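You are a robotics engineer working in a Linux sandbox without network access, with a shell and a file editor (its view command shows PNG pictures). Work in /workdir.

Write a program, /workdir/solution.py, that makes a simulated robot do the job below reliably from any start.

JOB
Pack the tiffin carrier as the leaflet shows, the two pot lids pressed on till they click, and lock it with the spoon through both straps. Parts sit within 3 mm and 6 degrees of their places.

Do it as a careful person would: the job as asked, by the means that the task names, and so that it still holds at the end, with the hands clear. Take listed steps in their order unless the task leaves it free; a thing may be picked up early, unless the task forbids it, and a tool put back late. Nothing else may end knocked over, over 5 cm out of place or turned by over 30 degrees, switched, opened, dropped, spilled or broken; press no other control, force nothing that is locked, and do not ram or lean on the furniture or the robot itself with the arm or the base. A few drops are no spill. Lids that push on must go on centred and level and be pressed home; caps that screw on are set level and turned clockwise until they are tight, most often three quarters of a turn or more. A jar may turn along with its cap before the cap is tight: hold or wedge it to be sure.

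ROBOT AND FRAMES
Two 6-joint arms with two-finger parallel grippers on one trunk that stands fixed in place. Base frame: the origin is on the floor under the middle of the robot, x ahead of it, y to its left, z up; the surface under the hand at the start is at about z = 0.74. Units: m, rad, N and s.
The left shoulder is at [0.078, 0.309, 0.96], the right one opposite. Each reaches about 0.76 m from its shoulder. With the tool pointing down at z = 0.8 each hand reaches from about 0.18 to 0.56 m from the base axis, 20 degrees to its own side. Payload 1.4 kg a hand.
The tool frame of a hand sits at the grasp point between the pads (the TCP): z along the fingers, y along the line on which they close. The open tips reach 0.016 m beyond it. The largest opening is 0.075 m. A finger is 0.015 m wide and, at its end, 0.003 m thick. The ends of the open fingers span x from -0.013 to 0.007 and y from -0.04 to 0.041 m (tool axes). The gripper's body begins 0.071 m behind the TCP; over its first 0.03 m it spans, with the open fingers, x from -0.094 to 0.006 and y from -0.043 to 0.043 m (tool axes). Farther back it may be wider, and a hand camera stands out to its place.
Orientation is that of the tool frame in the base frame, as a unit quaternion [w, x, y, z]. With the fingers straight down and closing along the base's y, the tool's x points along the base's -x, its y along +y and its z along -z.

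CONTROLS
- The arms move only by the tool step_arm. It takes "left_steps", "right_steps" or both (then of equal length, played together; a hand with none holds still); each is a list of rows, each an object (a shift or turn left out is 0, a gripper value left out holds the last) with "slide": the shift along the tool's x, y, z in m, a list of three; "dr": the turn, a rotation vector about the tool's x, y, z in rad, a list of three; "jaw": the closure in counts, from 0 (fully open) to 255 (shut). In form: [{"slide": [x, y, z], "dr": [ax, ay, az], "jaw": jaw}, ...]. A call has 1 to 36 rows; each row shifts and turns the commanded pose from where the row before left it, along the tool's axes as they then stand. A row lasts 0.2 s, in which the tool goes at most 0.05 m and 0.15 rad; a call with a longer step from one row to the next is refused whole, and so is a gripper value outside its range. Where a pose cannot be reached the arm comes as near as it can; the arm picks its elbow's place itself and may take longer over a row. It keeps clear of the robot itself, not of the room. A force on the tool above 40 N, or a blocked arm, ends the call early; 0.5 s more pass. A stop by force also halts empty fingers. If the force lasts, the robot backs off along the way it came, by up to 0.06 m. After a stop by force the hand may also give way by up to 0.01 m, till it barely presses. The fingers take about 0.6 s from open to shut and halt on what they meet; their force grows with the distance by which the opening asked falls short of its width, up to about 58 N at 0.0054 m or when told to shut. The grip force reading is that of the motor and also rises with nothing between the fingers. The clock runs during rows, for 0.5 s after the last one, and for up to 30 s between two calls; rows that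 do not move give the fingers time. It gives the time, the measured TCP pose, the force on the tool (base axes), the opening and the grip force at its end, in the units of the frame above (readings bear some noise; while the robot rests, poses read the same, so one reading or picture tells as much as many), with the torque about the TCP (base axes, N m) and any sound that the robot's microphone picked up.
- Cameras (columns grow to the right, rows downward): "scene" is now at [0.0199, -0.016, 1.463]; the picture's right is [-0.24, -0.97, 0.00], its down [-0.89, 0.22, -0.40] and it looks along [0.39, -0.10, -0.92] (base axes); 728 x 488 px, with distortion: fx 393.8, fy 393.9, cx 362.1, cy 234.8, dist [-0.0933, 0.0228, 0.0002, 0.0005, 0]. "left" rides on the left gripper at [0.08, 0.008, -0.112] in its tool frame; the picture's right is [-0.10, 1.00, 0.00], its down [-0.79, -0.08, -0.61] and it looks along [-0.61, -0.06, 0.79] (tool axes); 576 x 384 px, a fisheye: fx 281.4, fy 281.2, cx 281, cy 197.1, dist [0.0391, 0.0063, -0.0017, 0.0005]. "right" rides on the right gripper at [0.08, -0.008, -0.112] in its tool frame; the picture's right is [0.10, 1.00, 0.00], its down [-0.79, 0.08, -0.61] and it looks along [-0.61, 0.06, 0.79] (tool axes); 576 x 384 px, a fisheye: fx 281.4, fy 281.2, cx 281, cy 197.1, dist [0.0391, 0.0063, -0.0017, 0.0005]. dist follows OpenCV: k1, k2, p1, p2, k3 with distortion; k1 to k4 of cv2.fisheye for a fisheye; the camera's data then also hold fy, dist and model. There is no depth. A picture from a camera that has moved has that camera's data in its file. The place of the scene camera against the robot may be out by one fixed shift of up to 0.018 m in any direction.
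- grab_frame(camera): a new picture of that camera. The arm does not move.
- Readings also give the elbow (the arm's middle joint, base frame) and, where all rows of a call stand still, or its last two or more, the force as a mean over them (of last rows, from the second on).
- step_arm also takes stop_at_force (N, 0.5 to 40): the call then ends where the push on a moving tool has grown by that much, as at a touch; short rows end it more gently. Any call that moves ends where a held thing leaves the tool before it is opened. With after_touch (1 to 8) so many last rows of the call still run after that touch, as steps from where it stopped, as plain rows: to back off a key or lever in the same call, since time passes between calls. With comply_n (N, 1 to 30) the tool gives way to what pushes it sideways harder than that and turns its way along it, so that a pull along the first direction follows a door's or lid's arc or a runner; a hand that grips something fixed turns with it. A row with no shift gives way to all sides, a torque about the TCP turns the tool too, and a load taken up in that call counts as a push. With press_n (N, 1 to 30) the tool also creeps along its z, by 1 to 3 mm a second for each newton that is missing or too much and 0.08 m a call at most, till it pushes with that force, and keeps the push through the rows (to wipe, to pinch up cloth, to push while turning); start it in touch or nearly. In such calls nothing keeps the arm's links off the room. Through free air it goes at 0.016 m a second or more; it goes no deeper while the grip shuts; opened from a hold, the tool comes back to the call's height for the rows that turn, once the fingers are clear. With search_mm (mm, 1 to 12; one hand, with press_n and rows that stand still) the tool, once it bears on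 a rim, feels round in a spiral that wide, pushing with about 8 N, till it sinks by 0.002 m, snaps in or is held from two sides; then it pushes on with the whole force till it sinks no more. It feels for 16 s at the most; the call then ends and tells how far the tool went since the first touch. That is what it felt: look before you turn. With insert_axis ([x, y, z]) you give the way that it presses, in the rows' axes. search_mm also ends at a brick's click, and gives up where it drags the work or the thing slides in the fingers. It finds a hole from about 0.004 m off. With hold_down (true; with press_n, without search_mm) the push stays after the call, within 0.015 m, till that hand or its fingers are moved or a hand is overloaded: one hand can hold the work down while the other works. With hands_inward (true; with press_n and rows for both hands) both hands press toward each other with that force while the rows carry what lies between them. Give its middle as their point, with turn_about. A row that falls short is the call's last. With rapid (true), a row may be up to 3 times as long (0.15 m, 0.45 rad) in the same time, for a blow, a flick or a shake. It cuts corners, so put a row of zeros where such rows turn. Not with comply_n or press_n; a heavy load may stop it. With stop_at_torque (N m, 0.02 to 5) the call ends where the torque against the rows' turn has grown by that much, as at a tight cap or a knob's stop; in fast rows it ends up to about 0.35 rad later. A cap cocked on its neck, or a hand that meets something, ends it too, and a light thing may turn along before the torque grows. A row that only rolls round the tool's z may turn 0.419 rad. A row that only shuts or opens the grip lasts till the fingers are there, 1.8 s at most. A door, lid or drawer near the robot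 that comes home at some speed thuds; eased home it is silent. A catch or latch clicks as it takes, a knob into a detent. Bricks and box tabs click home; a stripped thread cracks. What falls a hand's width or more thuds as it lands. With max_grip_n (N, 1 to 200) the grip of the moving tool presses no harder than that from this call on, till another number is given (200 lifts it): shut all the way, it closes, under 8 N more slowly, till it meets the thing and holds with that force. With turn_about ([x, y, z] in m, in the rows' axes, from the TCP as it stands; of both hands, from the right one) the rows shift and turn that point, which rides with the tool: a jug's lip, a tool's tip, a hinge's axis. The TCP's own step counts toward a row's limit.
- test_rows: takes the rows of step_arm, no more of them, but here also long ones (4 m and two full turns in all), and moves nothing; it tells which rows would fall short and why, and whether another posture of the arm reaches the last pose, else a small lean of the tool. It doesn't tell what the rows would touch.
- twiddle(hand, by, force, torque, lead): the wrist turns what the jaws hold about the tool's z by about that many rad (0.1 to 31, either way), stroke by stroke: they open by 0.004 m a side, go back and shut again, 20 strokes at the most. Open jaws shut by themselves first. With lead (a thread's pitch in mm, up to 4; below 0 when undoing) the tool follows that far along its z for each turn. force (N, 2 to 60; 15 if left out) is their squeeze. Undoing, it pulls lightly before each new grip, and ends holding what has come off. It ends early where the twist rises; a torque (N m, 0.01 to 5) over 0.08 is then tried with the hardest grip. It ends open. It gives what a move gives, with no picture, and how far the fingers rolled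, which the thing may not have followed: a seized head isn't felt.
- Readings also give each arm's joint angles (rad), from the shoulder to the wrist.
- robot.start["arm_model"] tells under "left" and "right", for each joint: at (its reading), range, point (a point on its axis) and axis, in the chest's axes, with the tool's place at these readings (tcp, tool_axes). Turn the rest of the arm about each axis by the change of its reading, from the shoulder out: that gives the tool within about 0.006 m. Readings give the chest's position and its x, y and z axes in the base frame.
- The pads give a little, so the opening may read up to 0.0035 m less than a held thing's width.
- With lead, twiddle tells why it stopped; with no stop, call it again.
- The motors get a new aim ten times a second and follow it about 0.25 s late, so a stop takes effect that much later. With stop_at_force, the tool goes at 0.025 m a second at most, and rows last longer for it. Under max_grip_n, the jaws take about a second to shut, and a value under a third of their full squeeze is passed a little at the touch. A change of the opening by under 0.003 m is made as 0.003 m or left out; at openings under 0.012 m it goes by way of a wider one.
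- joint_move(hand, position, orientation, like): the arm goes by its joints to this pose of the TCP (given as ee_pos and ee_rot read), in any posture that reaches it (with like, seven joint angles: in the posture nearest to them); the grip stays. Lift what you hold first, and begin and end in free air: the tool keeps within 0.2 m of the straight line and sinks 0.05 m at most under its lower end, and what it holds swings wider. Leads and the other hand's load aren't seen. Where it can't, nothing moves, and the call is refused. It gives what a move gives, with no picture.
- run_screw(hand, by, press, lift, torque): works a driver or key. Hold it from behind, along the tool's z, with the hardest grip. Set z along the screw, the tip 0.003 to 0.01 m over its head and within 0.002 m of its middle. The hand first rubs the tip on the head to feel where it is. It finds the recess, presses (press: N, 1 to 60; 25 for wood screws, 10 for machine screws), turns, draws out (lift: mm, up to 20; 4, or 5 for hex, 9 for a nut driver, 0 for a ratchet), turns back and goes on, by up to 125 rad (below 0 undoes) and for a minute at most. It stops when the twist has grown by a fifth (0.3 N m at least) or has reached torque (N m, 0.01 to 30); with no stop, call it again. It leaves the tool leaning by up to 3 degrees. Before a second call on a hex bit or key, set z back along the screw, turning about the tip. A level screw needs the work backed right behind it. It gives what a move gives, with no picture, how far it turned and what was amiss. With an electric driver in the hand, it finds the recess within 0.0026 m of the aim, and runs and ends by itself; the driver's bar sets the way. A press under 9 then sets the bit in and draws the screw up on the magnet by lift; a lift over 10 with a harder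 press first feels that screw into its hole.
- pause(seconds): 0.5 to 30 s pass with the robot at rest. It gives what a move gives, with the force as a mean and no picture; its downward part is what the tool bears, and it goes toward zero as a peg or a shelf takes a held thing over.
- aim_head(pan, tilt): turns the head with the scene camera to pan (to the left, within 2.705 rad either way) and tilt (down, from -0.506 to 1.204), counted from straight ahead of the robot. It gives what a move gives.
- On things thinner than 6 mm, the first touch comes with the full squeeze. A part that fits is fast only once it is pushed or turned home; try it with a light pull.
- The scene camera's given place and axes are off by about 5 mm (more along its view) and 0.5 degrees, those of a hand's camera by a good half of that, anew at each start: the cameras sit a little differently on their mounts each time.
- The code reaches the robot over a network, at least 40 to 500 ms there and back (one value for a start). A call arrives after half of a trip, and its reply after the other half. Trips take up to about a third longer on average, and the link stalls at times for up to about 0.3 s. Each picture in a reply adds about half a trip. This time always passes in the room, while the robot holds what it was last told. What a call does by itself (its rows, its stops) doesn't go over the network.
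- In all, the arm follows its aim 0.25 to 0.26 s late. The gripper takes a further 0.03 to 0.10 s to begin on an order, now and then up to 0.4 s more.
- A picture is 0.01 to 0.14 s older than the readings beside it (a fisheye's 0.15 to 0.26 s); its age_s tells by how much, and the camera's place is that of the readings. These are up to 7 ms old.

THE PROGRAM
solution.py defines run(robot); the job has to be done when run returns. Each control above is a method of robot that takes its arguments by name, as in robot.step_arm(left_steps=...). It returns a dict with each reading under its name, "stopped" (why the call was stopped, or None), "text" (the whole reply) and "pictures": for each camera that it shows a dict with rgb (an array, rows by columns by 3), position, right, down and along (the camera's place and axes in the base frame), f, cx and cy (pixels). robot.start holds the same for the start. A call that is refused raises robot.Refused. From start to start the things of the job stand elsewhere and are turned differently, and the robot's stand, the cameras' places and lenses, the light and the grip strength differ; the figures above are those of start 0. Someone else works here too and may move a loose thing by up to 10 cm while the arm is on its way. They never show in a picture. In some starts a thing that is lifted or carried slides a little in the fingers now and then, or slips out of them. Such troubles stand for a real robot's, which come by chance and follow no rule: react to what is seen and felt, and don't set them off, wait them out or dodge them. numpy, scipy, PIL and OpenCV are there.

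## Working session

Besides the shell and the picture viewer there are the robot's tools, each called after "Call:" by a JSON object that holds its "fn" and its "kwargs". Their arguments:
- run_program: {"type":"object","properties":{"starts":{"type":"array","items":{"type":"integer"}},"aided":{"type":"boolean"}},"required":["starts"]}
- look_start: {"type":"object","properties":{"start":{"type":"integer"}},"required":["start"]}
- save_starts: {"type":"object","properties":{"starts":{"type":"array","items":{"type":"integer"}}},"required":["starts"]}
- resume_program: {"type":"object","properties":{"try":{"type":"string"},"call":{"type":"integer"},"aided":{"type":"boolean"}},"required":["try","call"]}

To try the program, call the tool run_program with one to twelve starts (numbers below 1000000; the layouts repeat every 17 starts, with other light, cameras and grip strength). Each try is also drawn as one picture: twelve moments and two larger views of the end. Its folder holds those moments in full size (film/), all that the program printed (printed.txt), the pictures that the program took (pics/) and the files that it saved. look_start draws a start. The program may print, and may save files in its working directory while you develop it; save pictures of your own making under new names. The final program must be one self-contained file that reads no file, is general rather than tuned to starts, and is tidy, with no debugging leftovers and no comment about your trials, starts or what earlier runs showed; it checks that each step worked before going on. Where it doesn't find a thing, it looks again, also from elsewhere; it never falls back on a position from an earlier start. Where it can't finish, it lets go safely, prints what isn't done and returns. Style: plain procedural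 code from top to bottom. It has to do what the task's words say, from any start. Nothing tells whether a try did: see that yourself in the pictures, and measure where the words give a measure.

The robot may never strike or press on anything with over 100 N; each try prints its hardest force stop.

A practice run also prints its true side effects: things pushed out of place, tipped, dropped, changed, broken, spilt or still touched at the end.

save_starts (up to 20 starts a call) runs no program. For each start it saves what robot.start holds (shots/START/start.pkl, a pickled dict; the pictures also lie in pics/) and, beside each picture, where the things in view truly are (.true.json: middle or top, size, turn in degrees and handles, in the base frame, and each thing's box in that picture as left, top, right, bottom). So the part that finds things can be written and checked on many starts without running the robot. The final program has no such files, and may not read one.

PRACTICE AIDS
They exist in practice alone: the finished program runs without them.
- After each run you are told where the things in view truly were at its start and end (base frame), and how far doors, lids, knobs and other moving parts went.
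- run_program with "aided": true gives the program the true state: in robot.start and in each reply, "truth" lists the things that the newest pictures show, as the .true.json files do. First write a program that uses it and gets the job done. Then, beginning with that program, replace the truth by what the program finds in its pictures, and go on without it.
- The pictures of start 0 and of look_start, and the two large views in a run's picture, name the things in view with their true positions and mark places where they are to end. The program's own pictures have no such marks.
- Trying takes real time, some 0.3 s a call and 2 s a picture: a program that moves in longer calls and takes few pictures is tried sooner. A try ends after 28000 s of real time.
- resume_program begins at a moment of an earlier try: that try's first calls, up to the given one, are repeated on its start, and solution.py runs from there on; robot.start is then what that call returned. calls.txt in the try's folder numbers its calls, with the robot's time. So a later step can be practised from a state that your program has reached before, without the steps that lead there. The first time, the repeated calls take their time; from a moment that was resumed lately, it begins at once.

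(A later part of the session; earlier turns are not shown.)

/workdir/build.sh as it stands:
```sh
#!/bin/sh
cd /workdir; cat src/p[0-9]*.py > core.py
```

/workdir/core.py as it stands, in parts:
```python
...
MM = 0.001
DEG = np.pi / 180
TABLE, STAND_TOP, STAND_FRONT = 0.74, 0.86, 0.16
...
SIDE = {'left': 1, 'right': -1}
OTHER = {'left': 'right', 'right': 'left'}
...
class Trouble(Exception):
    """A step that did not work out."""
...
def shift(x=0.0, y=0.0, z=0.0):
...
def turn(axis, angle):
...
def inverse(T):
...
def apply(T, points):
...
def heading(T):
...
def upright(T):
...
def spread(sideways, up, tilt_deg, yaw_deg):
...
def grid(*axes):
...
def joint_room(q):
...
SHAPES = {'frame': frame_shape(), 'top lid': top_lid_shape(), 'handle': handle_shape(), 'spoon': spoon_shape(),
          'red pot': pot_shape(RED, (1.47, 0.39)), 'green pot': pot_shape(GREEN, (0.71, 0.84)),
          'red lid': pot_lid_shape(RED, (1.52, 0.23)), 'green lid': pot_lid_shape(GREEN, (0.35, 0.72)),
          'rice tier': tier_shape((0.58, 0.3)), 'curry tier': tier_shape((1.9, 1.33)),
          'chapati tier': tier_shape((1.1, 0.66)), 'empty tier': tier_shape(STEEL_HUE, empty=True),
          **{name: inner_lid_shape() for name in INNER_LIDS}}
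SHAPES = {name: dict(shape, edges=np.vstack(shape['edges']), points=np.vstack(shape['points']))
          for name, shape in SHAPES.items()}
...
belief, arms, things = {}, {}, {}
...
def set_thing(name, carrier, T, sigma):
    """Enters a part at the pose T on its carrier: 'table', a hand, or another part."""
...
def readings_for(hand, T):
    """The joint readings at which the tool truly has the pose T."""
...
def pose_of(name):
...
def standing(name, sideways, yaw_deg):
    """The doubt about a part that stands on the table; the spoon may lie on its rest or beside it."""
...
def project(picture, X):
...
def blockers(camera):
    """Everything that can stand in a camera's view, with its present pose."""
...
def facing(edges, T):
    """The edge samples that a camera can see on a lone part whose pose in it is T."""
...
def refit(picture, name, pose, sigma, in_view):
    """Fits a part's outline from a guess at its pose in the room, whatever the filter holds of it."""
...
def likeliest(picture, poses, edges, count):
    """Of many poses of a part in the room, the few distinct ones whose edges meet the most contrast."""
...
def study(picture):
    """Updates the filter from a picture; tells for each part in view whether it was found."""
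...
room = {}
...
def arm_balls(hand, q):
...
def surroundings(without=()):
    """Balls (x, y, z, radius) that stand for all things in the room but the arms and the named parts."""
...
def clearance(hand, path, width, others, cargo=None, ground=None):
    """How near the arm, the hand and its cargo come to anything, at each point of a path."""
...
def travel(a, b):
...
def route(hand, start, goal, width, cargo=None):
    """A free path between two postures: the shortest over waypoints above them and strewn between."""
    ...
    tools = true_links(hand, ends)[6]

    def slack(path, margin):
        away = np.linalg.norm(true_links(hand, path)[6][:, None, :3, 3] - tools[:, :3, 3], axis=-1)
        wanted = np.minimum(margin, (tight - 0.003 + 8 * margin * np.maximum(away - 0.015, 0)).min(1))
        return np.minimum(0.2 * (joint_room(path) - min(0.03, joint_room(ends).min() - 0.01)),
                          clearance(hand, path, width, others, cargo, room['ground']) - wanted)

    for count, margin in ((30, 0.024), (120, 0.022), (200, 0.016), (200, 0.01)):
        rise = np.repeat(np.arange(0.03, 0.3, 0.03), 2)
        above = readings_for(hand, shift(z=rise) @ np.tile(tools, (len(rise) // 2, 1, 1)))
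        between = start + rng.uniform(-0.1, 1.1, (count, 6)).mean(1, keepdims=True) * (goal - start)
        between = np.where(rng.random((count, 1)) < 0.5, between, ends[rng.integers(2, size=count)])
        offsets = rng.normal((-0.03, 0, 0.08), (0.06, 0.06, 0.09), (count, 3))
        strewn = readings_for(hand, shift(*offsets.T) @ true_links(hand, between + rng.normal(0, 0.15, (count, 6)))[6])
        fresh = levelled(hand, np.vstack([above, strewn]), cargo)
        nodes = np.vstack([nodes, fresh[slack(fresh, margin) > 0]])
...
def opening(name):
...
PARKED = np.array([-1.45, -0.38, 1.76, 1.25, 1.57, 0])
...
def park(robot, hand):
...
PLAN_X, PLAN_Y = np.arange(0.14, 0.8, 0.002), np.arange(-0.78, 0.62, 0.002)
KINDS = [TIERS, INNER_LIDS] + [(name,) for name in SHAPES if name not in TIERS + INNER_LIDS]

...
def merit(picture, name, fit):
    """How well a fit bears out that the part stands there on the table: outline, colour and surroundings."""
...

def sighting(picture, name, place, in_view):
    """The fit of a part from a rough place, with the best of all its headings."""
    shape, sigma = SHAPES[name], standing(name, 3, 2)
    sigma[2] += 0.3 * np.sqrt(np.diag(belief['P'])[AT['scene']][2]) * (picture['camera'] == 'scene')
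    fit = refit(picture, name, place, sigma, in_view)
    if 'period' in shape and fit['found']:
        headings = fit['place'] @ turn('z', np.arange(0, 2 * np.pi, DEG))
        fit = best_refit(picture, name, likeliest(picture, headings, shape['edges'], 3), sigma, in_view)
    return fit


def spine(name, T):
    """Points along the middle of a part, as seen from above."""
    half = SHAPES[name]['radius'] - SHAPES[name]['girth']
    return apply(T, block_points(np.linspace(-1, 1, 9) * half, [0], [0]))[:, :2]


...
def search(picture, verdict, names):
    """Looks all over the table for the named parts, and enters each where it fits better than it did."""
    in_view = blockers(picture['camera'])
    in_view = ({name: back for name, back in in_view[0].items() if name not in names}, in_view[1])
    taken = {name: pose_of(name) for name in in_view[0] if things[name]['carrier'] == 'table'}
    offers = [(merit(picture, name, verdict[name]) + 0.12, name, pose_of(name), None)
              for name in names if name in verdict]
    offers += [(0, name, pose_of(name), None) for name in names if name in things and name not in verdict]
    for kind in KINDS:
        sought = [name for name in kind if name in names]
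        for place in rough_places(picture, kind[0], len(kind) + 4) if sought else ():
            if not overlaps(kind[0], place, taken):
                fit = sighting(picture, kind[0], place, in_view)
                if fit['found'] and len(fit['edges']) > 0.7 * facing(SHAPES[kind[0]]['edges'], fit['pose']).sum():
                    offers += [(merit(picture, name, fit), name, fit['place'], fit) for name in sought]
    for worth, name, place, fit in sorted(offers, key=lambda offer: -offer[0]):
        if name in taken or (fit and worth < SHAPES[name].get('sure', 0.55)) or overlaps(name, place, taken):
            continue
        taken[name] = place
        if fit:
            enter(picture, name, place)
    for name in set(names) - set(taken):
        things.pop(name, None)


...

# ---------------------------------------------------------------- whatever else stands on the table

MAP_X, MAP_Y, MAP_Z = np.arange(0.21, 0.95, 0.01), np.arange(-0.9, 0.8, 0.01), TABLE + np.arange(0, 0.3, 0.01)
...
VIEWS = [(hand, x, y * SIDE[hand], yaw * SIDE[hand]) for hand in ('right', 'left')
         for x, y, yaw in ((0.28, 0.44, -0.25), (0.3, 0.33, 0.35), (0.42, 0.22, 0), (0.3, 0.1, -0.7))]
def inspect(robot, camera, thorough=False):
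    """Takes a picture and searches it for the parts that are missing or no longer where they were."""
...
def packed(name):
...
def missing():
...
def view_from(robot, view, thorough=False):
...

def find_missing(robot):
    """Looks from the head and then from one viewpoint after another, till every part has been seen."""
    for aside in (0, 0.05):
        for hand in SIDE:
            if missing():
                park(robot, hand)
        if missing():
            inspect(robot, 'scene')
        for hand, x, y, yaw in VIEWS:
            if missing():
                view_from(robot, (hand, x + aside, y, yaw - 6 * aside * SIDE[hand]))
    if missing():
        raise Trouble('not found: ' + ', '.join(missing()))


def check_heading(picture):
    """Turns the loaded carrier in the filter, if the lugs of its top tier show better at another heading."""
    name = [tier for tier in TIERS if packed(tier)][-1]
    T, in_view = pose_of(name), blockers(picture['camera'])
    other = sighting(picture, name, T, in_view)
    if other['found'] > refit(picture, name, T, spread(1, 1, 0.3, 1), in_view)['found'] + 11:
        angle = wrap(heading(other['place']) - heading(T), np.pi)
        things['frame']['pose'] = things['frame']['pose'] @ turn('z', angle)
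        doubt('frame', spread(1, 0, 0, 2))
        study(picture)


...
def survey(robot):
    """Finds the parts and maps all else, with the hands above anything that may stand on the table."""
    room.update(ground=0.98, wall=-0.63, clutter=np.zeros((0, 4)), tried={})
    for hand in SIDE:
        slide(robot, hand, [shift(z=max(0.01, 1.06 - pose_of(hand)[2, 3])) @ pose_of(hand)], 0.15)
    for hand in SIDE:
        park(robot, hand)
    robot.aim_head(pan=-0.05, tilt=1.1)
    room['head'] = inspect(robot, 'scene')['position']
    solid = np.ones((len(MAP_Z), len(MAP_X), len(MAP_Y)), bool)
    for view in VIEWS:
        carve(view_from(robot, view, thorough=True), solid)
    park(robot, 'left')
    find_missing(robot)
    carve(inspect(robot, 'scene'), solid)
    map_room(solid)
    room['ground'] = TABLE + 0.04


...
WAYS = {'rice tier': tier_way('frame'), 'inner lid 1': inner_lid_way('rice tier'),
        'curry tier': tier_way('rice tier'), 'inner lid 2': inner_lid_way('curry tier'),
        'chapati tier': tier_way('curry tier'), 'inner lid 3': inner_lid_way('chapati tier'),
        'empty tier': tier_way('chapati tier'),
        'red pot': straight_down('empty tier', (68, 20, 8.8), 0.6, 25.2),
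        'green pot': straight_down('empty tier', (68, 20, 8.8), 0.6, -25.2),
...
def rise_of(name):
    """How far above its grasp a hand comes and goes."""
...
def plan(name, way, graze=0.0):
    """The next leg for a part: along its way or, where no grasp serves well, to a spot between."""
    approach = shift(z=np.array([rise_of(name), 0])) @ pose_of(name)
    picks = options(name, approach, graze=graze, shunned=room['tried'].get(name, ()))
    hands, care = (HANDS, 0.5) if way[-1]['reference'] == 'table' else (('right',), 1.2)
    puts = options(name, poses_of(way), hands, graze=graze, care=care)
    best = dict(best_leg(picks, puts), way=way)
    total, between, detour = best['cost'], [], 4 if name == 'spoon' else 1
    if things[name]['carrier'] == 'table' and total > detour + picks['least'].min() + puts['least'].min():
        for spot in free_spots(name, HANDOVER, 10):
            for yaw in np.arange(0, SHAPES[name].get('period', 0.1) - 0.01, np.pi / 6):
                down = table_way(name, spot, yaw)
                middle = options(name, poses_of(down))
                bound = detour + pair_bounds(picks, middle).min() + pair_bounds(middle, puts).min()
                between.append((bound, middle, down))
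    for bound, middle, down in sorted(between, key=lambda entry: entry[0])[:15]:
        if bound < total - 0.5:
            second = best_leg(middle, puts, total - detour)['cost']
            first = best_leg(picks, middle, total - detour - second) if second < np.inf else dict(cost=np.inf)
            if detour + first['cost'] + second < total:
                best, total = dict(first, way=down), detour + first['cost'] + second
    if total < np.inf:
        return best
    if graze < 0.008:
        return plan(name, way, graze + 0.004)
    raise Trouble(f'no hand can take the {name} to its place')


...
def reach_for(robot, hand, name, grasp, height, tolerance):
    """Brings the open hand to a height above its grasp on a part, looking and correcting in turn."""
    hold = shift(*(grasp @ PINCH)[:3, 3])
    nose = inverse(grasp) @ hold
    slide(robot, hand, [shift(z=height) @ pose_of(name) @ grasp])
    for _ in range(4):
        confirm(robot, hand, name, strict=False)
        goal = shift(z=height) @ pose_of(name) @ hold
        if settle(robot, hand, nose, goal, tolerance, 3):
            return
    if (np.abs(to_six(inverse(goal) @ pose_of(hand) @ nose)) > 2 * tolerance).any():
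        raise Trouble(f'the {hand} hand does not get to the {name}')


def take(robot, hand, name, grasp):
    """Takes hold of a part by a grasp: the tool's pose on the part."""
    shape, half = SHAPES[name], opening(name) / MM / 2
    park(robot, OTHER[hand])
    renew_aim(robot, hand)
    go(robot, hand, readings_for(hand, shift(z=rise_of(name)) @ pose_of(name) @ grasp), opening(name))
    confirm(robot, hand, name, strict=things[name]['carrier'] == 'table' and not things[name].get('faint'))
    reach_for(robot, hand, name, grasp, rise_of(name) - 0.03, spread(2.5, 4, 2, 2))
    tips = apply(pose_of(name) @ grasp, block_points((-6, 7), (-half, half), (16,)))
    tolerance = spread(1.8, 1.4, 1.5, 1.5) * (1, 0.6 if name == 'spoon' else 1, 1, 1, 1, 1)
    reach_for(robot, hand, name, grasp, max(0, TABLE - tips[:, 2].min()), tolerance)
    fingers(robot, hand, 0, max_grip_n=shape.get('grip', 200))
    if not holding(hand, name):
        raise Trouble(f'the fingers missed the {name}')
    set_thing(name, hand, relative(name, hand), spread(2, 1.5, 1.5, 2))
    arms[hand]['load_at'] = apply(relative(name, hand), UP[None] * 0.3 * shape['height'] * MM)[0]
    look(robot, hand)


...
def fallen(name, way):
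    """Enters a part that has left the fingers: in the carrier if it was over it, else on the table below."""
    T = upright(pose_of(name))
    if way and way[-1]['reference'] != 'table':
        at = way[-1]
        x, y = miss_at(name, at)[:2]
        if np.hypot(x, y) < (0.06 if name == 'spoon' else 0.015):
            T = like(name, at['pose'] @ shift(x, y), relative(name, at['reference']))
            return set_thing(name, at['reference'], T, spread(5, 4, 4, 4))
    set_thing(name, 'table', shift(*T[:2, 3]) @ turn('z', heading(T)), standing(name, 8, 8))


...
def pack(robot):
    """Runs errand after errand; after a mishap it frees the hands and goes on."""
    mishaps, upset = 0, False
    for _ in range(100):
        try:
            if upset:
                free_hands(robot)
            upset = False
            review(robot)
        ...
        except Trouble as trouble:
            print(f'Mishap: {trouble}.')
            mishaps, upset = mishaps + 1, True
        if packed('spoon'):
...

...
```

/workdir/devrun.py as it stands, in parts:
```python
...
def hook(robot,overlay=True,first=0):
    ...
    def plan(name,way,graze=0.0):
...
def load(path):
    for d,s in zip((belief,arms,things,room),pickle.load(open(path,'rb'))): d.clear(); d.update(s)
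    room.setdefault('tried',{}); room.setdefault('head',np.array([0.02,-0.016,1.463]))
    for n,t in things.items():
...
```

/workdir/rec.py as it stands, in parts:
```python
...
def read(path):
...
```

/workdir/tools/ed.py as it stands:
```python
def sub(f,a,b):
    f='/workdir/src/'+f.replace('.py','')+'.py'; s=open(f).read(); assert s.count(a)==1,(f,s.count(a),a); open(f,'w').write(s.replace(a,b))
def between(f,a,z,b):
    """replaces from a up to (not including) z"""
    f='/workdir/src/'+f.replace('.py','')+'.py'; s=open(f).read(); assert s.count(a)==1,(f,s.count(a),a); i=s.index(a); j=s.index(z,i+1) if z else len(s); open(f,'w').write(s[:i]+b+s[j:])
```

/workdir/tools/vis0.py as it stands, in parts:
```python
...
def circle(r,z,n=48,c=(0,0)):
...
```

```bash
cd /workdir; ls -d runs/*start{9,26,43,60,77,94,111} 2>/dev/null; grep -h "=====\|checkpoint errand" runs/028_start94/trace.txt | cut -c1-110 | sed -n 15,40p; ls runs/032_start128/pics | grep png | sort -n | awk -F_ '$1>485 && $1<560' | tr '\n' ' '; sed -n 470,492p runs/032_start128/calls.txt
```

```text
runs/027_start77
runs/028_start94
 == checkpoint errand at call 244
===== chapati tier right 0.1 lean 16 [-13.9  53.5  50.7] curry tier [ 401.9 -147.5]
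 == checkpoint errand at call 286
===== inner lid 3 right 0.3 lean 16 [-2.5  0.  20.7] chapati tier [ 401.7 -147.2]
 == checkpoint errand at call 315
===== empty tier right 1.3 lean 32 [ 6.8 55.  49.6] chapati tier [ 401.7 -147.1]
 == checkpoint errand at call 365
===== red pot left 3.1 lean 40 [-5.8  0.  28.9] table [290.  40.]
 == checkpoint errand at call 390
===== red pot right 0.8 lean 0 [ 0.  0. 31.] empty tier [ 418.4 -166. ]
 == checkpoint errand at call 421
===== green pot right 1.1 lean 8 [ 1.3  0.  30.9] empty tier [ 385.  -127.2]
 == checkpoint errand at call 433
===== green pot right 1.1 lean 8 [ 1.3  0.  30.9] empty tier [ 385.1 -127.2]
 == checkpoint errand at call 462
===== red lid left 8.1 lean 8 [ 1.3  0.  18.9] table [330.  40.]
 == checkpoint errand at call 485
===== red lid right 1.0 lean 0 [ 0.  0. 19.] red pot [ 418.2 -166.5]
 == checkpoint errand at call 524
===== green lid right 0.9 lean 0 [ 0.  0. 19.] green pot [ 385.8 -128.2]
 == checkpoint errand at call 553
===== top lid right 0.1 lean 16 [-2.5  0.  27.2] empty tier [ 400.7 -146.6]
 == checkpoint errand at call 596
===== handle right 0.5 lean 20 [-2.5  1.8 47.5] frame [ 400.8 -148.7]
 == checkpoint errand at call 643
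===== spoon right 2.1 lean 32 [67.2  0.   6.6] table [290.  80.]
486_right.png 487_scene.png 490_right.png 492_right.png 494_right.png 496_right.png 499_right.png 501_right.png 503_right.png 506_right.png 508_right.png 511_right.png 513_right.png 514_scene.png 517_scene.png 519_scene.png 521_scene.png 523_scene.png 527_left.png 529_left.png 531_left.png 534_left.png 537_left.png 540_left.png 542_scene.png 544_scene.png 546_scene.png 548_left.png 550_left.png 553_left.png 555_left.png 557_scene.png 470 849.5 s step_arm
471 849.6 s grab_frame
472 852.1 s step_arm
473 852.2 s grab_frame
474 852.5 s grab_frame
475 889.9 s step_arm
476 890.8 s joint_move
477 892.8 s grab_frame
478 923.6 s joint_move
479 926.0 s grab_frame
480 956.8 s joint_move
481 958.3 s grab_frame
482 989.1 s joint_move
483 990.7 s grab_frame
484 1021.5 s joint_move
485 1031.1 s step_arm
486 1033.7 s step_arm
487 1033.8 s grab_frame
488 1036.3 s step_arm
489 1036.4 s grab_frame
490 1038.8 s step_arm
491 1038.9 s grab_frame
492 1040.2 s step_arm
```

```bash
cd /workdir/tools; export OMP_NUM_THREADS=1; cat > s48.py <<'E'
import sys; sys.path.insert(0,'/workdir')
from devrun import *
for ck in ('028_start94/ck_462','027_start77/'+sys.argv[1]):
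    load(f'/workdir/runs/{ck}.pkl')
    for h in SIDE: arms[h].update(q=PARKED)
    name='red lid'
    for k in range(4):
        t0=time.time(); leg=plan(name,WAYS[name]); h=leg['hand']; t1=time.time()
        room['tried'].setdefault(name,[]).append(leg['start']@leg['grasp'])
        q=readings_for(h,shift(z=rise_of(name))@leg['start']@leg['grasp'])
        others=np.vstack([surroundings(), arm_balls(OTHER[h], arms[OTHER[h]]['q'])])
        try: p=route(h,PARKED,q,0.075); r=len(p)
        except Trouble: r='FAIL'
        g=[clearance(h,q[None],w,others,None,room['ground'])[0]*1e3 for w in (0.075,opening(name))]
        print(ck,h,'cost %.1f'%leg['cost'],leg['way'][-1]['reference'],q.round(2),'room %.2f'%joint_room(q),np.round(g,1),r,'%.0f %.0f s'%(t1-t0,time.time()-t1),flush=True)
E
grep -h -B1 "===== red lid" ../runs/027_start77/trace.txt | head -3; c=$(grep -h "=====\|checkpoint errand" ../runs/027_start77/trace.txt | grep -B1 "===== red lid" | head -1 | awk '{print $NF}'); python s48.py ck_$c
```

```text
   p[520] scene empr:0.97/1 frae:0.85/1 redt:0.83/0 gret:0.89/1
===== red lid right 1.8 lean 8 [ 1.3  0.  18.9] red pot [ 423.8 -221.6]
--
028_start94/ck_462 left cost 8.1 table [1.1 1.  1.  1.2 1.5 1.3] room 0.31 [8.6 8.6] FAIL 111 4 s
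028_start94/ck_462 left cost 9.1 table [1.1 1.  1.  1.2 1.5 1.3] room 0.31 [8.6 8.6] FAIL 108 3 s
028_start94/ck_462 left cost 10.1 table [1.1 1.  1.  1.2 1.5 1.3] room 0.31 [8.6 8.6] 103 109 3 s
028_start94/ck_462 left cost 11.1 table [1.1 1.  1.  1.2 1.5 1.3] room 0.31 [8.6 8.6] FAIL 107 7 s
027_start77/ck_519 right cost 7.5 red pot [0.6 0.1 2.5 0.6 1.4 0.9] room 0.60 [2.4 5.5] 81 110 1 s
Still running in the background as job /tmp/bash_jobs.1000/d95f2f1a1c0c (pid 13574).
```

```bash
kill -- -$(cat /tmp/bash_jobs.1000/d95f2f1a1c0c/pid) 2>/dev/null; cd /workdir/tools; export OMP_NUM_THREADS=1; cat > s49.py <<'E'
import sys; sys.path.insert(0,'/workdir')
from devrun import *
load('/workdir/runs/028_start94/ck_462.pkl')
for h in SIDE: arms[h].update(q=PARKED)
name='red lid'; h='left'
if not os.path.exists('/tmp/leg.pkl'): pickle.dump(plan(name,WAYS[name]),open('/tmp/leg.pkl','wb'))
leg=pickle.load(open('/tmp/leg.pkl','rb')); np.set_printoptions(precision=2)
T=shift(z=rise_of(name))@leg['start']@leg['grasp']; q=readings_for(h,T); print(T[:3,3],T[:3,2],T[:3,0])
others=np.vstack([surroundings(), arm_balls('right', PARKED)]); print('frame',pose_of('frame')[:3,3])
up=readings_for(h,shift(z=np.arange(0,0.3,0.02))@T)
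print('up gap',(clearance(h,up,0.075,others,None,room['ground'])*1e3).round(0)); print('no parts',(clearance(h,up,0.075,others[:1],None,room['ground'])*1e3).round(0)); print('room',joint_room(up))
ok=0; t0=time.time()
for k in range(12):
    try: p=route(h,PARKED,q,0.075); ok+=1; print('len %.2f'%travel(p[1:],p[:-1]).sum(),'gap %.0f'%(1e3*clearance(h,p,0.075,others,None,room['ground']).min()),end=' | ')
    except Trouble: pass
print(ok,time.time()-t0)
E
python s49.py
```

```text
[ 0.2  -0.15  0.82] [-0.14 -0.02 -0.99] [-0.98 -0.17  0.14]
frame [ 0.4  -0.15  0.74]
up gap [ 9.  9. 11. 12.  9. 10. 14. 30. 46. 59. 60. 60. 60. 60. 60.]
no parts [18. 18. 18. 18. 18. 35. 54. 60. 60. 60. 60. 60. 60. 60. 60.]
room [ 0.31  0.25  0.18  0.1   0.01 -0.1  -0.34 -0.34 -0.37 -0.4  -0.43 -0.46 -0.49 -0.52 -0.54]
len 1.49 gap 9 | len 1.59 gap 8 | len 1.48 gap 9 | len 1.53 gap 6 | len 1.61 gap 7 | len 1.54 gap 9 | len 1.47 gap 8 | len 1.55 gap 9 | 8 48.90561246871948
```

```bash
cd /workdir/tools; export OMP_NUM_THREADS=1; python - <<'E'
from ed import *
sub('p4_plan',"(200, 0.016), (200, 0.01)):","(200, 0.016), (200, 0.01), (400, 0.008)):")
E
cd ..; ./build.sh; cd tools; sed -i 's/range(12)/range(24)/' s49.py; python s49.py | tail -1
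```

```text
len 1.47 gap 9 | len 1.48 gap 9 | len 1.50 gap 8 | len 1.55 gap 8 | len 1.47 gap 9 | len 1.45 gap 9 | len 1.51 gap 7 | len 1.47 gap 8 | len 1.49 gap 9 | len 1.53 gap 9 | len 1.50 gap 9 | len 1.61 gap 7 | len 1.62 gap 7 | len 1.45 gap 8 | len 1.50 gap 9 | len 1.53 gap 8 | len 1.58 gap 8 | len 1.57 gap 8 | len 1.49 gap 8 | len 1.56 gap 9 | len 1.46 gap 9 | len 1.53 gap 9 | len 1.57 gap 9 | 23 114.62873458862305
```

```bash
cd /workdir/tools; export OMP_NUM_THREADS=1; cat > e53.py <<'E'
from ed import *
f='p6_find'
sub(f,'''def sighting(picture, name, place, in_view):
    """The fit of a part from a rough place, with the best of all its headings."""
    shape, sigma = SHAPES[name], standing(name, 3, 2)
''','''def sighting(picture, name, place, in_view, askew=0):
    """The fit of a part from a rough place, with the best of all its headings."""
    shape, sigma = SHAPES[name], standing(name, 3, 2) + askew
''')
sub(f,'''                if fit['found'] and len(fit['edges']) > 0.7 * facing(SHAPES[kind[0]]['edges'], fit['pose']).sum():
''','''                if mostly_in_view(kind[0], fit):
''')
sub(f,'''def spine(name, T):''','''def mostly_in_view(name, fit):
    return fit['found'] and len(fit['edges']) > 0.7 * facing(SHAPES[name]['edges'], fit['pose']).sum()


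def spine(name, T):''')
sub(f,'''# ---------------------------------------------------------------- whatever else stands on the table
''','''def unexplained(picture):
    """A picture with the outlines of the parts that were found in it masked out."""
    clear = picture['clear'].copy()
    for fit in picture['verdict'].values():
        for u, v in project(picture, apply(fit['pose'], fit['edges'][:, :3])) if fit['good'] else ():
            cv2.circle(clear, (round(u), round(v)), 2, 0, -1)
    return dict(picture, clear=clear)


def propped_places(picture, name):
    """The likeliest poses of a round part that may lean or lie on another one, near where it fell."""
    shape, picture, in_view = SHAPES[name], unexplained(picture), blockers(picture['camera'])
    rim = shape['edges'][(shape['edges'][:, 16] > 0) & (shape['edges'][:, 8] == 1)][::2]
    spots = shift(*grid(*(room['fell'][name][:, None] + np.arange(-0.13, 0.13, 0.004))), TABLE)
    attitudes = [shift(z=z * MM) for z in (0, 15, 30, 50)]
    for lean in np.arange(8, 49, 8) * DEG:
        about = turn('z', np.linspace(0, 2 * np.pi, int(45 * np.sin(lean)), endpoint=False))
        attitudes += list(shift(z=shape['girth'] * MM * np.sin(lean)) @ about @ turn('y', lean) @ inverse(about))
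    fits = [refit(picture, name, likeliest(picture, spots @ attitude, rim, 1)[0], ASKEW + spread(3, 0, 0, 0), in_view)
            for attitude in attitudes]
    return [fit['place'] for fit in sorted(fits, key=lambda fit: -fit['found'])[:12] if fit['found']]


def enter_propped(picture, name, places):
    """Takes a part into the filter, if a picture from elsewhere bears out one of the given poses."""
    rest, in_view = unexplained(picture), blockers(picture['camera'])
    fits = [sighting(rest, name, place, in_view, ASKEW) for place in places]
    offers = [(merit(picture, name, fit), fit['place']) for fit in fits if mostly_in_view(name, fit)]
    worth, place = max(offers, key=lambda offer: offer[0], default=(0, None))
    if worth > SHAPES[name].get('sure', 0.55):
        set_thing(name, 'table', inverse(pose_of('table')) @ place, ASKEW + spread(4, 0, 0, 3))
        study(picture)


# ---------------------------------------------------------------- whatever else stands on the table
''')
sub(f,'''KINDS = [''','''ASKEW = spread(0, 4, 4, 0)
KINDS = [''')
between(f,'def find_missing','def check_heading','''def find_missing(robot):
    """Looks from the head and then from one viewpoint after another, till every part has been seen.

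    The second round also allows for a fallen part that does not stand flat.
    """
    for aside in (0, 0.05):
        if not missing():
            return
        for hand in SIDE:
            park(robot, hand)
        head = inspect(robot, 'scene')
        guesses = {name: propped_places(head, name) for name in missing() if aside and name in room['fell']}
        for hand, x, y, yaw in VIEWS:
            if missing():
                picture = view_from(robot, (hand, x + aside, y, yaw - 6 * aside * SIDE[hand]))
                for name in guesses.keys() & missing():
                    enter_propped(picture, name, guesses[name])
    if missing():
        raise Trouble('not found: ' + ', '.join(missing()))


''')
sub(f,"tried={})","tried={}, fell={})")
f='p7_work'
sub(f,'''    T = upright(pose_of(name))
    if way and''','''    T = upright(pose_of(name))
    if name not in ('frame', 'handle', 'spoon'):
        room['fell'][name] = T[:2, 3]
    if way and''')
sub(f,"approach = shift(z=np.array([rise_of(name), 0])) @ pose_of(name)","approach = pose_of(name) @ shift(z=np.array([rise_of(name), 0]))")
sub(f,"[shift(z=height) @ pose_of(name) @ grasp]","[pose_of(name) @ shift(z=height) @ grasp]")
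sub(f,"goal = shift(z=height) @ pose_of(name) @ hold","goal = pose_of(name) @ shift(z=height) @ hold")
sub(f,"shift(z=rise_of(name)) @ pose_of(name) @ grasp","pose_of(name) @ shift(z=rise_of(name)) @ grasp")
sub(f,"mishaps, upset = mishaps + 1, True","mishaps, upset = mishaps + (6 if missing() else 1), True")
E
python e53.py; cd ..; ./build.sh; awk 'length>120' core.py; sed -i "s/room.setdefault('tried',{});/room.setdefault('tried',{}); room.setdefault('fell',{});/" devrun.py
cat > solution.py <<'E'
import sys
sys.path.insert(0,'/workdir')
from devrun import *
def run(robot):
    out=sys.stdout; sys.stdout=open('trace.txt','w',buffering=1)
    try:
        fm_=C.find_missing; ep=C.enter_propped; pp=C.propped_places; rv=C.review; n=[0]
        def find_missing(robot):
            room['fell'].setdefault('rice tier',np.array([0.28,-0.01])); fm_(robot)
        def propped_places(p,name):
            t=time.time(); r=pp(p,name); print('PROPPED',name,round(time.time()-t),'s'); [print('   ',(T[:3,3]*1e3).round(),(T[:3,2]*100).round()) for T in r]; return r
        def enter_propped(p,name,places):
            ep(p,name,places); print('ENTER',name in things and ((pose_of(name)[:3,3]*1e3).round(),(pose_of(name)[:3,2]*100).round(),heading(pose_of(name))/DEG))
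        def review(robot):
            n[0]+=1
            if packed('rice tier') or n[0]>5: raise KeyboardInterrupt
            rv(robot)
        C.find_missing=find_missing; C.propped_places=propped_places; C.enter_propped=enter_propped; C.review=review
        robot=hook(robot); C.run(robot)
    except BaseException: traceback.print_exc(file=sys.stdout)
    sys.stdout.close(); sys.stdout=out
    L=open('trace.txt').read().split('\n')
    print('\n'.join([l[:130] for l in L if l.startswith(('Mishap','ENTER','PROPP','====','Stopped','  left'))][:25]+[l[:100] for l in L[-3:]]))
E
sed -n 96,104p runs/032_start135/calls.txt; python -c "import core"
```

```text
96 235.6 s step_arm
97 242.7 s step_arm
98 242.8 s grab_frame
99 244.4 s joint_move
100 252.4 s step_arm
101 253.8 s step_arm
102 253.9 s grab_frame
103 254.1 s grab_frame
104 257.0 s step_arm
```

```bash
cd /workdir; ls; cat solution.py; wc core.py tools/final_v1.py; diff core.py tools/final_v1.py | head -200
```

```text
__pycache__
build.sh
core.py
devrun.py
lib0.py
pics
plan6.py
rec.py
resume.json
runs
shots
solution.py
src
start0
tools
view
import sys
sys.path.insert(0,'/workdir')
from devrun import *
def run(robot):
    out=sys.stdout; sys.stdout=open('trace.txt','w',buffering=1)
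    try:
        fm_=C.find_missing; ep=C.enter_propped; pp=C.propped_places; rv=C.review; n=[0]
        def find_missing(robot):
            room['fell'].setdefault('rice tier',np.array([0.28,-0.01])); fm_(robot)
        def propped_places(p,name):
            t=time.time(); r=pp(p,name); print('PROPPED',name,round(time.time()-t),'s'); [print('   ',(T[:3,3]*1e3).round(),(T[:3,2]*100).round()) for T in r]; return r
        def enter_propped(p,name,places):
            ep(p,name,places); print('ENTER',name in things and ((pose_of(name)[:3,3]*1e3).round(),(pose_of(name)[:3,2]*100).round(),heading(pose_of(name))/DEG))
        def review(robot):
            n[0]+=1
            if packed('rice tier') or n[0]>5: raise KeyboardInterrupt
            rv(robot)
        C.find_missing=find_missing; C.propped_places=propped_places; C.enter_propped=enter_propped; C.review=review
        robot=hook(robot); C.run(robot)
    except BaseException: traceback.print_exc(file=sys.stdout)
    sys.stdout.close(); sys.stdout=out
    L=open('trace.txt').read().split('\n')
    print('\n'.join([l[:130] for l in L if l.startswith(('Mishap','ENTER','PROPP','====','Stopped','  left'))][:25]+[l[:100] for l in L[-3:]]))
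  2294  14037 109839 core.py
  2247  13713 107253 tools/final_v1.py
  4541  27750 217092 total
1089c1089
<     for count, margin in ((30, 0.024), (120, 0.022), (200, 0.016), (200, 0.01), (400, 0.008)):
---
>     for count, margin in ((30, 0.024), (120, 0.022), (200, 0.016), (200, 0.01)):
1446d1445
< ASKEW = spread(0, 4, 4, 0)
1515c1514
< def sighting(picture, name, place, in_view, askew=0):
---
> def sighting(picture, name, place, in_view):
1517c1516
<     shape, sigma = SHAPES[name], standing(name, 3, 2) + askew
---
>     shape, sigma = SHAPES[name], standing(name, 3, 2)
1526,1529d1524
< def mostly_in_view(name, fit):
<     return fit['found'] and len(fit['edges']) > 0.7 * facing(SHAPES[name]['edges'], fit['pose']).sum()
< 
< 
1555c1550
<                 if mostly_in_view(kind[0], fit):
---
>                 if fit['found'] and len(fit['edges']) > 0.7 * facing(SHAPES[kind[0]]['edges'], fit['pose']).sum():
1577,1610d1571
< def unexplained(picture):
<     """A picture with the outlines of the parts that were found in it masked out."""
<     clear = picture['clear'].copy()
<     for fit in picture['verdict'].values():
<         for u, v in project(picture, apply(fit['pose'], fit['edges'][:, :3])) if fit['good'] else ():
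<             cv2.circle(clear, (round(u), round(v)), 2, 0, -1)
<     return dict(picture, clear=clear)
< 
< 
< def propped_places(picture, name):
<     """The likeliest poses of a round part that may lean or lie on another one, near where it fell."""
<     shape, picture, in_view = SHAPES[name], unexplained(picture), blockers(picture['camera'])
<     rim = shape['edges'][(shape['edges'][:, 16] > 0) & (shape['edges'][:, 8] == 1)][::2]
<     spots = shift(*grid(*(room['fell'][name][:, None] + np.arange(-0.13, 0.13, 0.004))), TABLE)
<     attitudes = [shift(z=z * MM) for z in (0, 15, 30, 50)]
<     for lean in np.arange(8, 49, 8) * DEG:
<         about = turn('z', np.linspace(0, 2 * np.pi, int(45 * np.sin(lean)), endpoint=False))
<         attitudes += list(shift(z=shape['girth'] * MM * np.sin(lean)) @ about @ turn('y', lean) @ inverse(about))
<     fits = [refit(picture, name, likeliest(picture, spots @ attitude, rim, 1)[0], ASKEW + spread(3, 0, 0, 0), in_view)
<             for attitude in attitudes]
<     return [fit['place'] for fit in sorted(fits, key=lambda fit: -fit['found'])[:12] if fit['found']]
< 
< 
< def enter_propped(picture, name, places):
<     """Takes a part into the filter, if a picture from elsewhere bears out one of the given poses."""
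<     rest, in_view = unexplained(picture), blockers(picture['camera'])
<     fits = [sighting(rest, name, place, in_view, ASKEW) for place in places]
<     offers = [(merit(picture, name, fit), fit['place']) for fit in fits if mostly_in_view(name, fit)]
<     worth, place = max(offers, key=lambda offer: offer[0], default=(0, None))
<     if worth > SHAPES[name].get('sure', 0.55):
<         set_thing(name, 'table', inverse(pose_of('table')) @ place, ASKEW + spread(4, 0, 0, 3))
<         study(picture)
< 
< 
1684,1687c1645
<     """Looks from the head and then from one viewpoint after another, till every part has been seen.
< 
<     The second round also allows for a fallen part that does not stand flat.
<     """
---
>     """Looks from the head and then from one viewpoint after another, till every part has been seen."""
1689,1690d1646
<         if not missing():
<             return
1692,1694c1648,1651
<             park(robot, hand)
<         head = inspect(robot, 'scene')
<         guesses = {name: propped_places(head, name) for name in missing() if aside and name in room['fell']}
---
>             if missing():
>                 park(robot, hand)
>         if missing():
>             inspect(robot, 'scene')
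1697,1699c1654
<                 picture = view_from(robot, (hand, x + aside, y, yaw - 6 * aside * SIDE[hand]))
<                 for name in guesses.keys() & missing():
<                     enter_propped(picture, name, guesses[name])
---
>                 view_from(robot, (hand, x + aside, y, yaw - 6 * aside * SIDE[hand]))
1733c1688
<     room.update(ground=0.98, wall=-0.63, clutter=np.zeros((0, 4)), tried={}, fell={})
---
>     room.update(ground=0.98, wall=-0.63, clutter=np.zeros((0, 4)), tried={})
1843c1798
<     approach = pose_of(name) @ shift(z=np.array([rise_of(name), 0]))
---
>     approach = shift(z=np.array([rise_of(name), 0])) @ pose_of(name)
1899c1854
<     slide(robot, hand, [pose_of(name) @ shift(z=height) @ grasp])
---
>     slide(robot, hand, [shift(z=height) @ pose_of(name) @ grasp])
1902c1857
<         goal = pose_of(name) @ shift(z=height) @ hold
---
>         goal = shift(z=height) @ pose_of(name) @ hold
1914c1869
<     go(robot, hand, readings_for(hand, pose_of(name) @ shift(z=rise_of(name)) @ grasp), opening(name))
---
>     go(robot, hand, readings_for(hand, shift(z=rise_of(name)) @ pose_of(name) @ grasp), opening(name))
2160,2161d2114
<     if name not in ('frame', 'handle', 'spoon'):
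<         room['fell'][name] = T[:2, 3]
2275c2228
<             mishaps, upset = mishaps + (6 if missing() else 1), True
---
>             mishaps, upset = mishaps + 1, True
```

Call:
{"fn": "resume_program", "kwargs": {"try": "032_start135", "call": 97}}

```text
start 135: the program ran to its end; ended at 458 s after 64 calls; force stops 0; side effects: none; picture: runs/033_start135/film.png
truly, at the start (base frame, m): tiffin frame middle [0.466, -0.149, 0.854], turned -91.0 degrees; rice tier middle [0.515, 0.012, 0.765], turned -88.0 degrees; inner lid middle [0.334, -0.307, 0.747], turned -106.0 degrees; curry tier middle [0.549, 0.163, 0.765], turned 90.0 degrees; inner lid middle [0.412, -0.454, 0.747], turned -88.0 degrees; chapati tier middle [0.308, 0.023, 0.765], turned 155.0 degrees; inner lid middle [0.53, -0.289, 0.747], turned -97.0 degrees; empty tier middle [0.317, 0.216, 0.765], turned -95.0 degrees; green chutney pot middle [0.658, 0.303, 0.753], turned -91.0 degrees; red pickle pot middle [0.597, 0.316, 0.753], turned 176.0 degrees; top lid middle [0.397, -0.667, 0.75], turned 119.0 degrees; carrying handle middle [0.335, -0.146, 0.764], turned -100.0 degrees; locking spoon middle [0.569, -0.463, 0.756], turned -98.0 degrees; green pot lid middle [0.262, -0.111, 0.745], turned -69.0 degrees; red pot lid middle [0.594, -0.153, 0.745], turned -177.0 degrees; spoon rest middle [0.569, -0.459, 0.748], turned -98.0 degrees
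truly, at the end (base frame, m): tiffin frame middle [0.433, -0.17, 0.854], turned -122.0 degrees; rice tier middle [0.228, -0.035, 0.791], turned -80.0 degrees; inner lid middle [0.334, -0.307, 0.747], turned -106.0 degrees; curry tier middle [0.549, 0.163, 0.765], turned 90.0 degrees; inner lid middle [0.412, -0.454, 0.747], turned -88.0 degrees; chapati tier middle [0.308, 0.023, 0.765], turned 154.0 degrees; inner lid middle [0.53, -0.289, 0.747], turned -97.0 degrees; empty tier middle [0.317, 0.216, 0.765], turned -95.0 degrees; green chutney pot middle [0.658, 0.303, 0.753], turned -91.0 degrees; red pickle pot middle [0.597, 0.316, 0.753], turned 176.0 degrees; top lid middle [0.397, -0.667, 0.75], turned 119.0 degrees; carrying handle middle [0.335, -0.146, 0.764], turned -100.0 degrees; locking spoon middle [0.569, -0.463, 0.756], turned -98.0 degrees; green pot lid middle [0.278, -0.197, 0.745], turned -50.0 degrees; red pot lid middle [0.594, -0.153, 0.745], turned -177.0 degrees
PROPPED rice tier 8 s
ENTER False
ENTER False
ENTER False
ENTER False
ENTER False
ENTER False
ENTER False
ENTER False
Stopped (not found: rice tier). Not in place: rice tier, inner lid 1, curry tier, inner lid 2, chapati tier, inner lid 3, empty ti
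   m[64] t=458 w351 c73 l rows 32 bias [-3 0 -5 3 -1 -3] w 75.0 F [0.3 -0.3 0.3]
Stopped (not found: rice tier). Not in place: rice tier, inner lid 1, curry tier, inner lid 2, chapa
```

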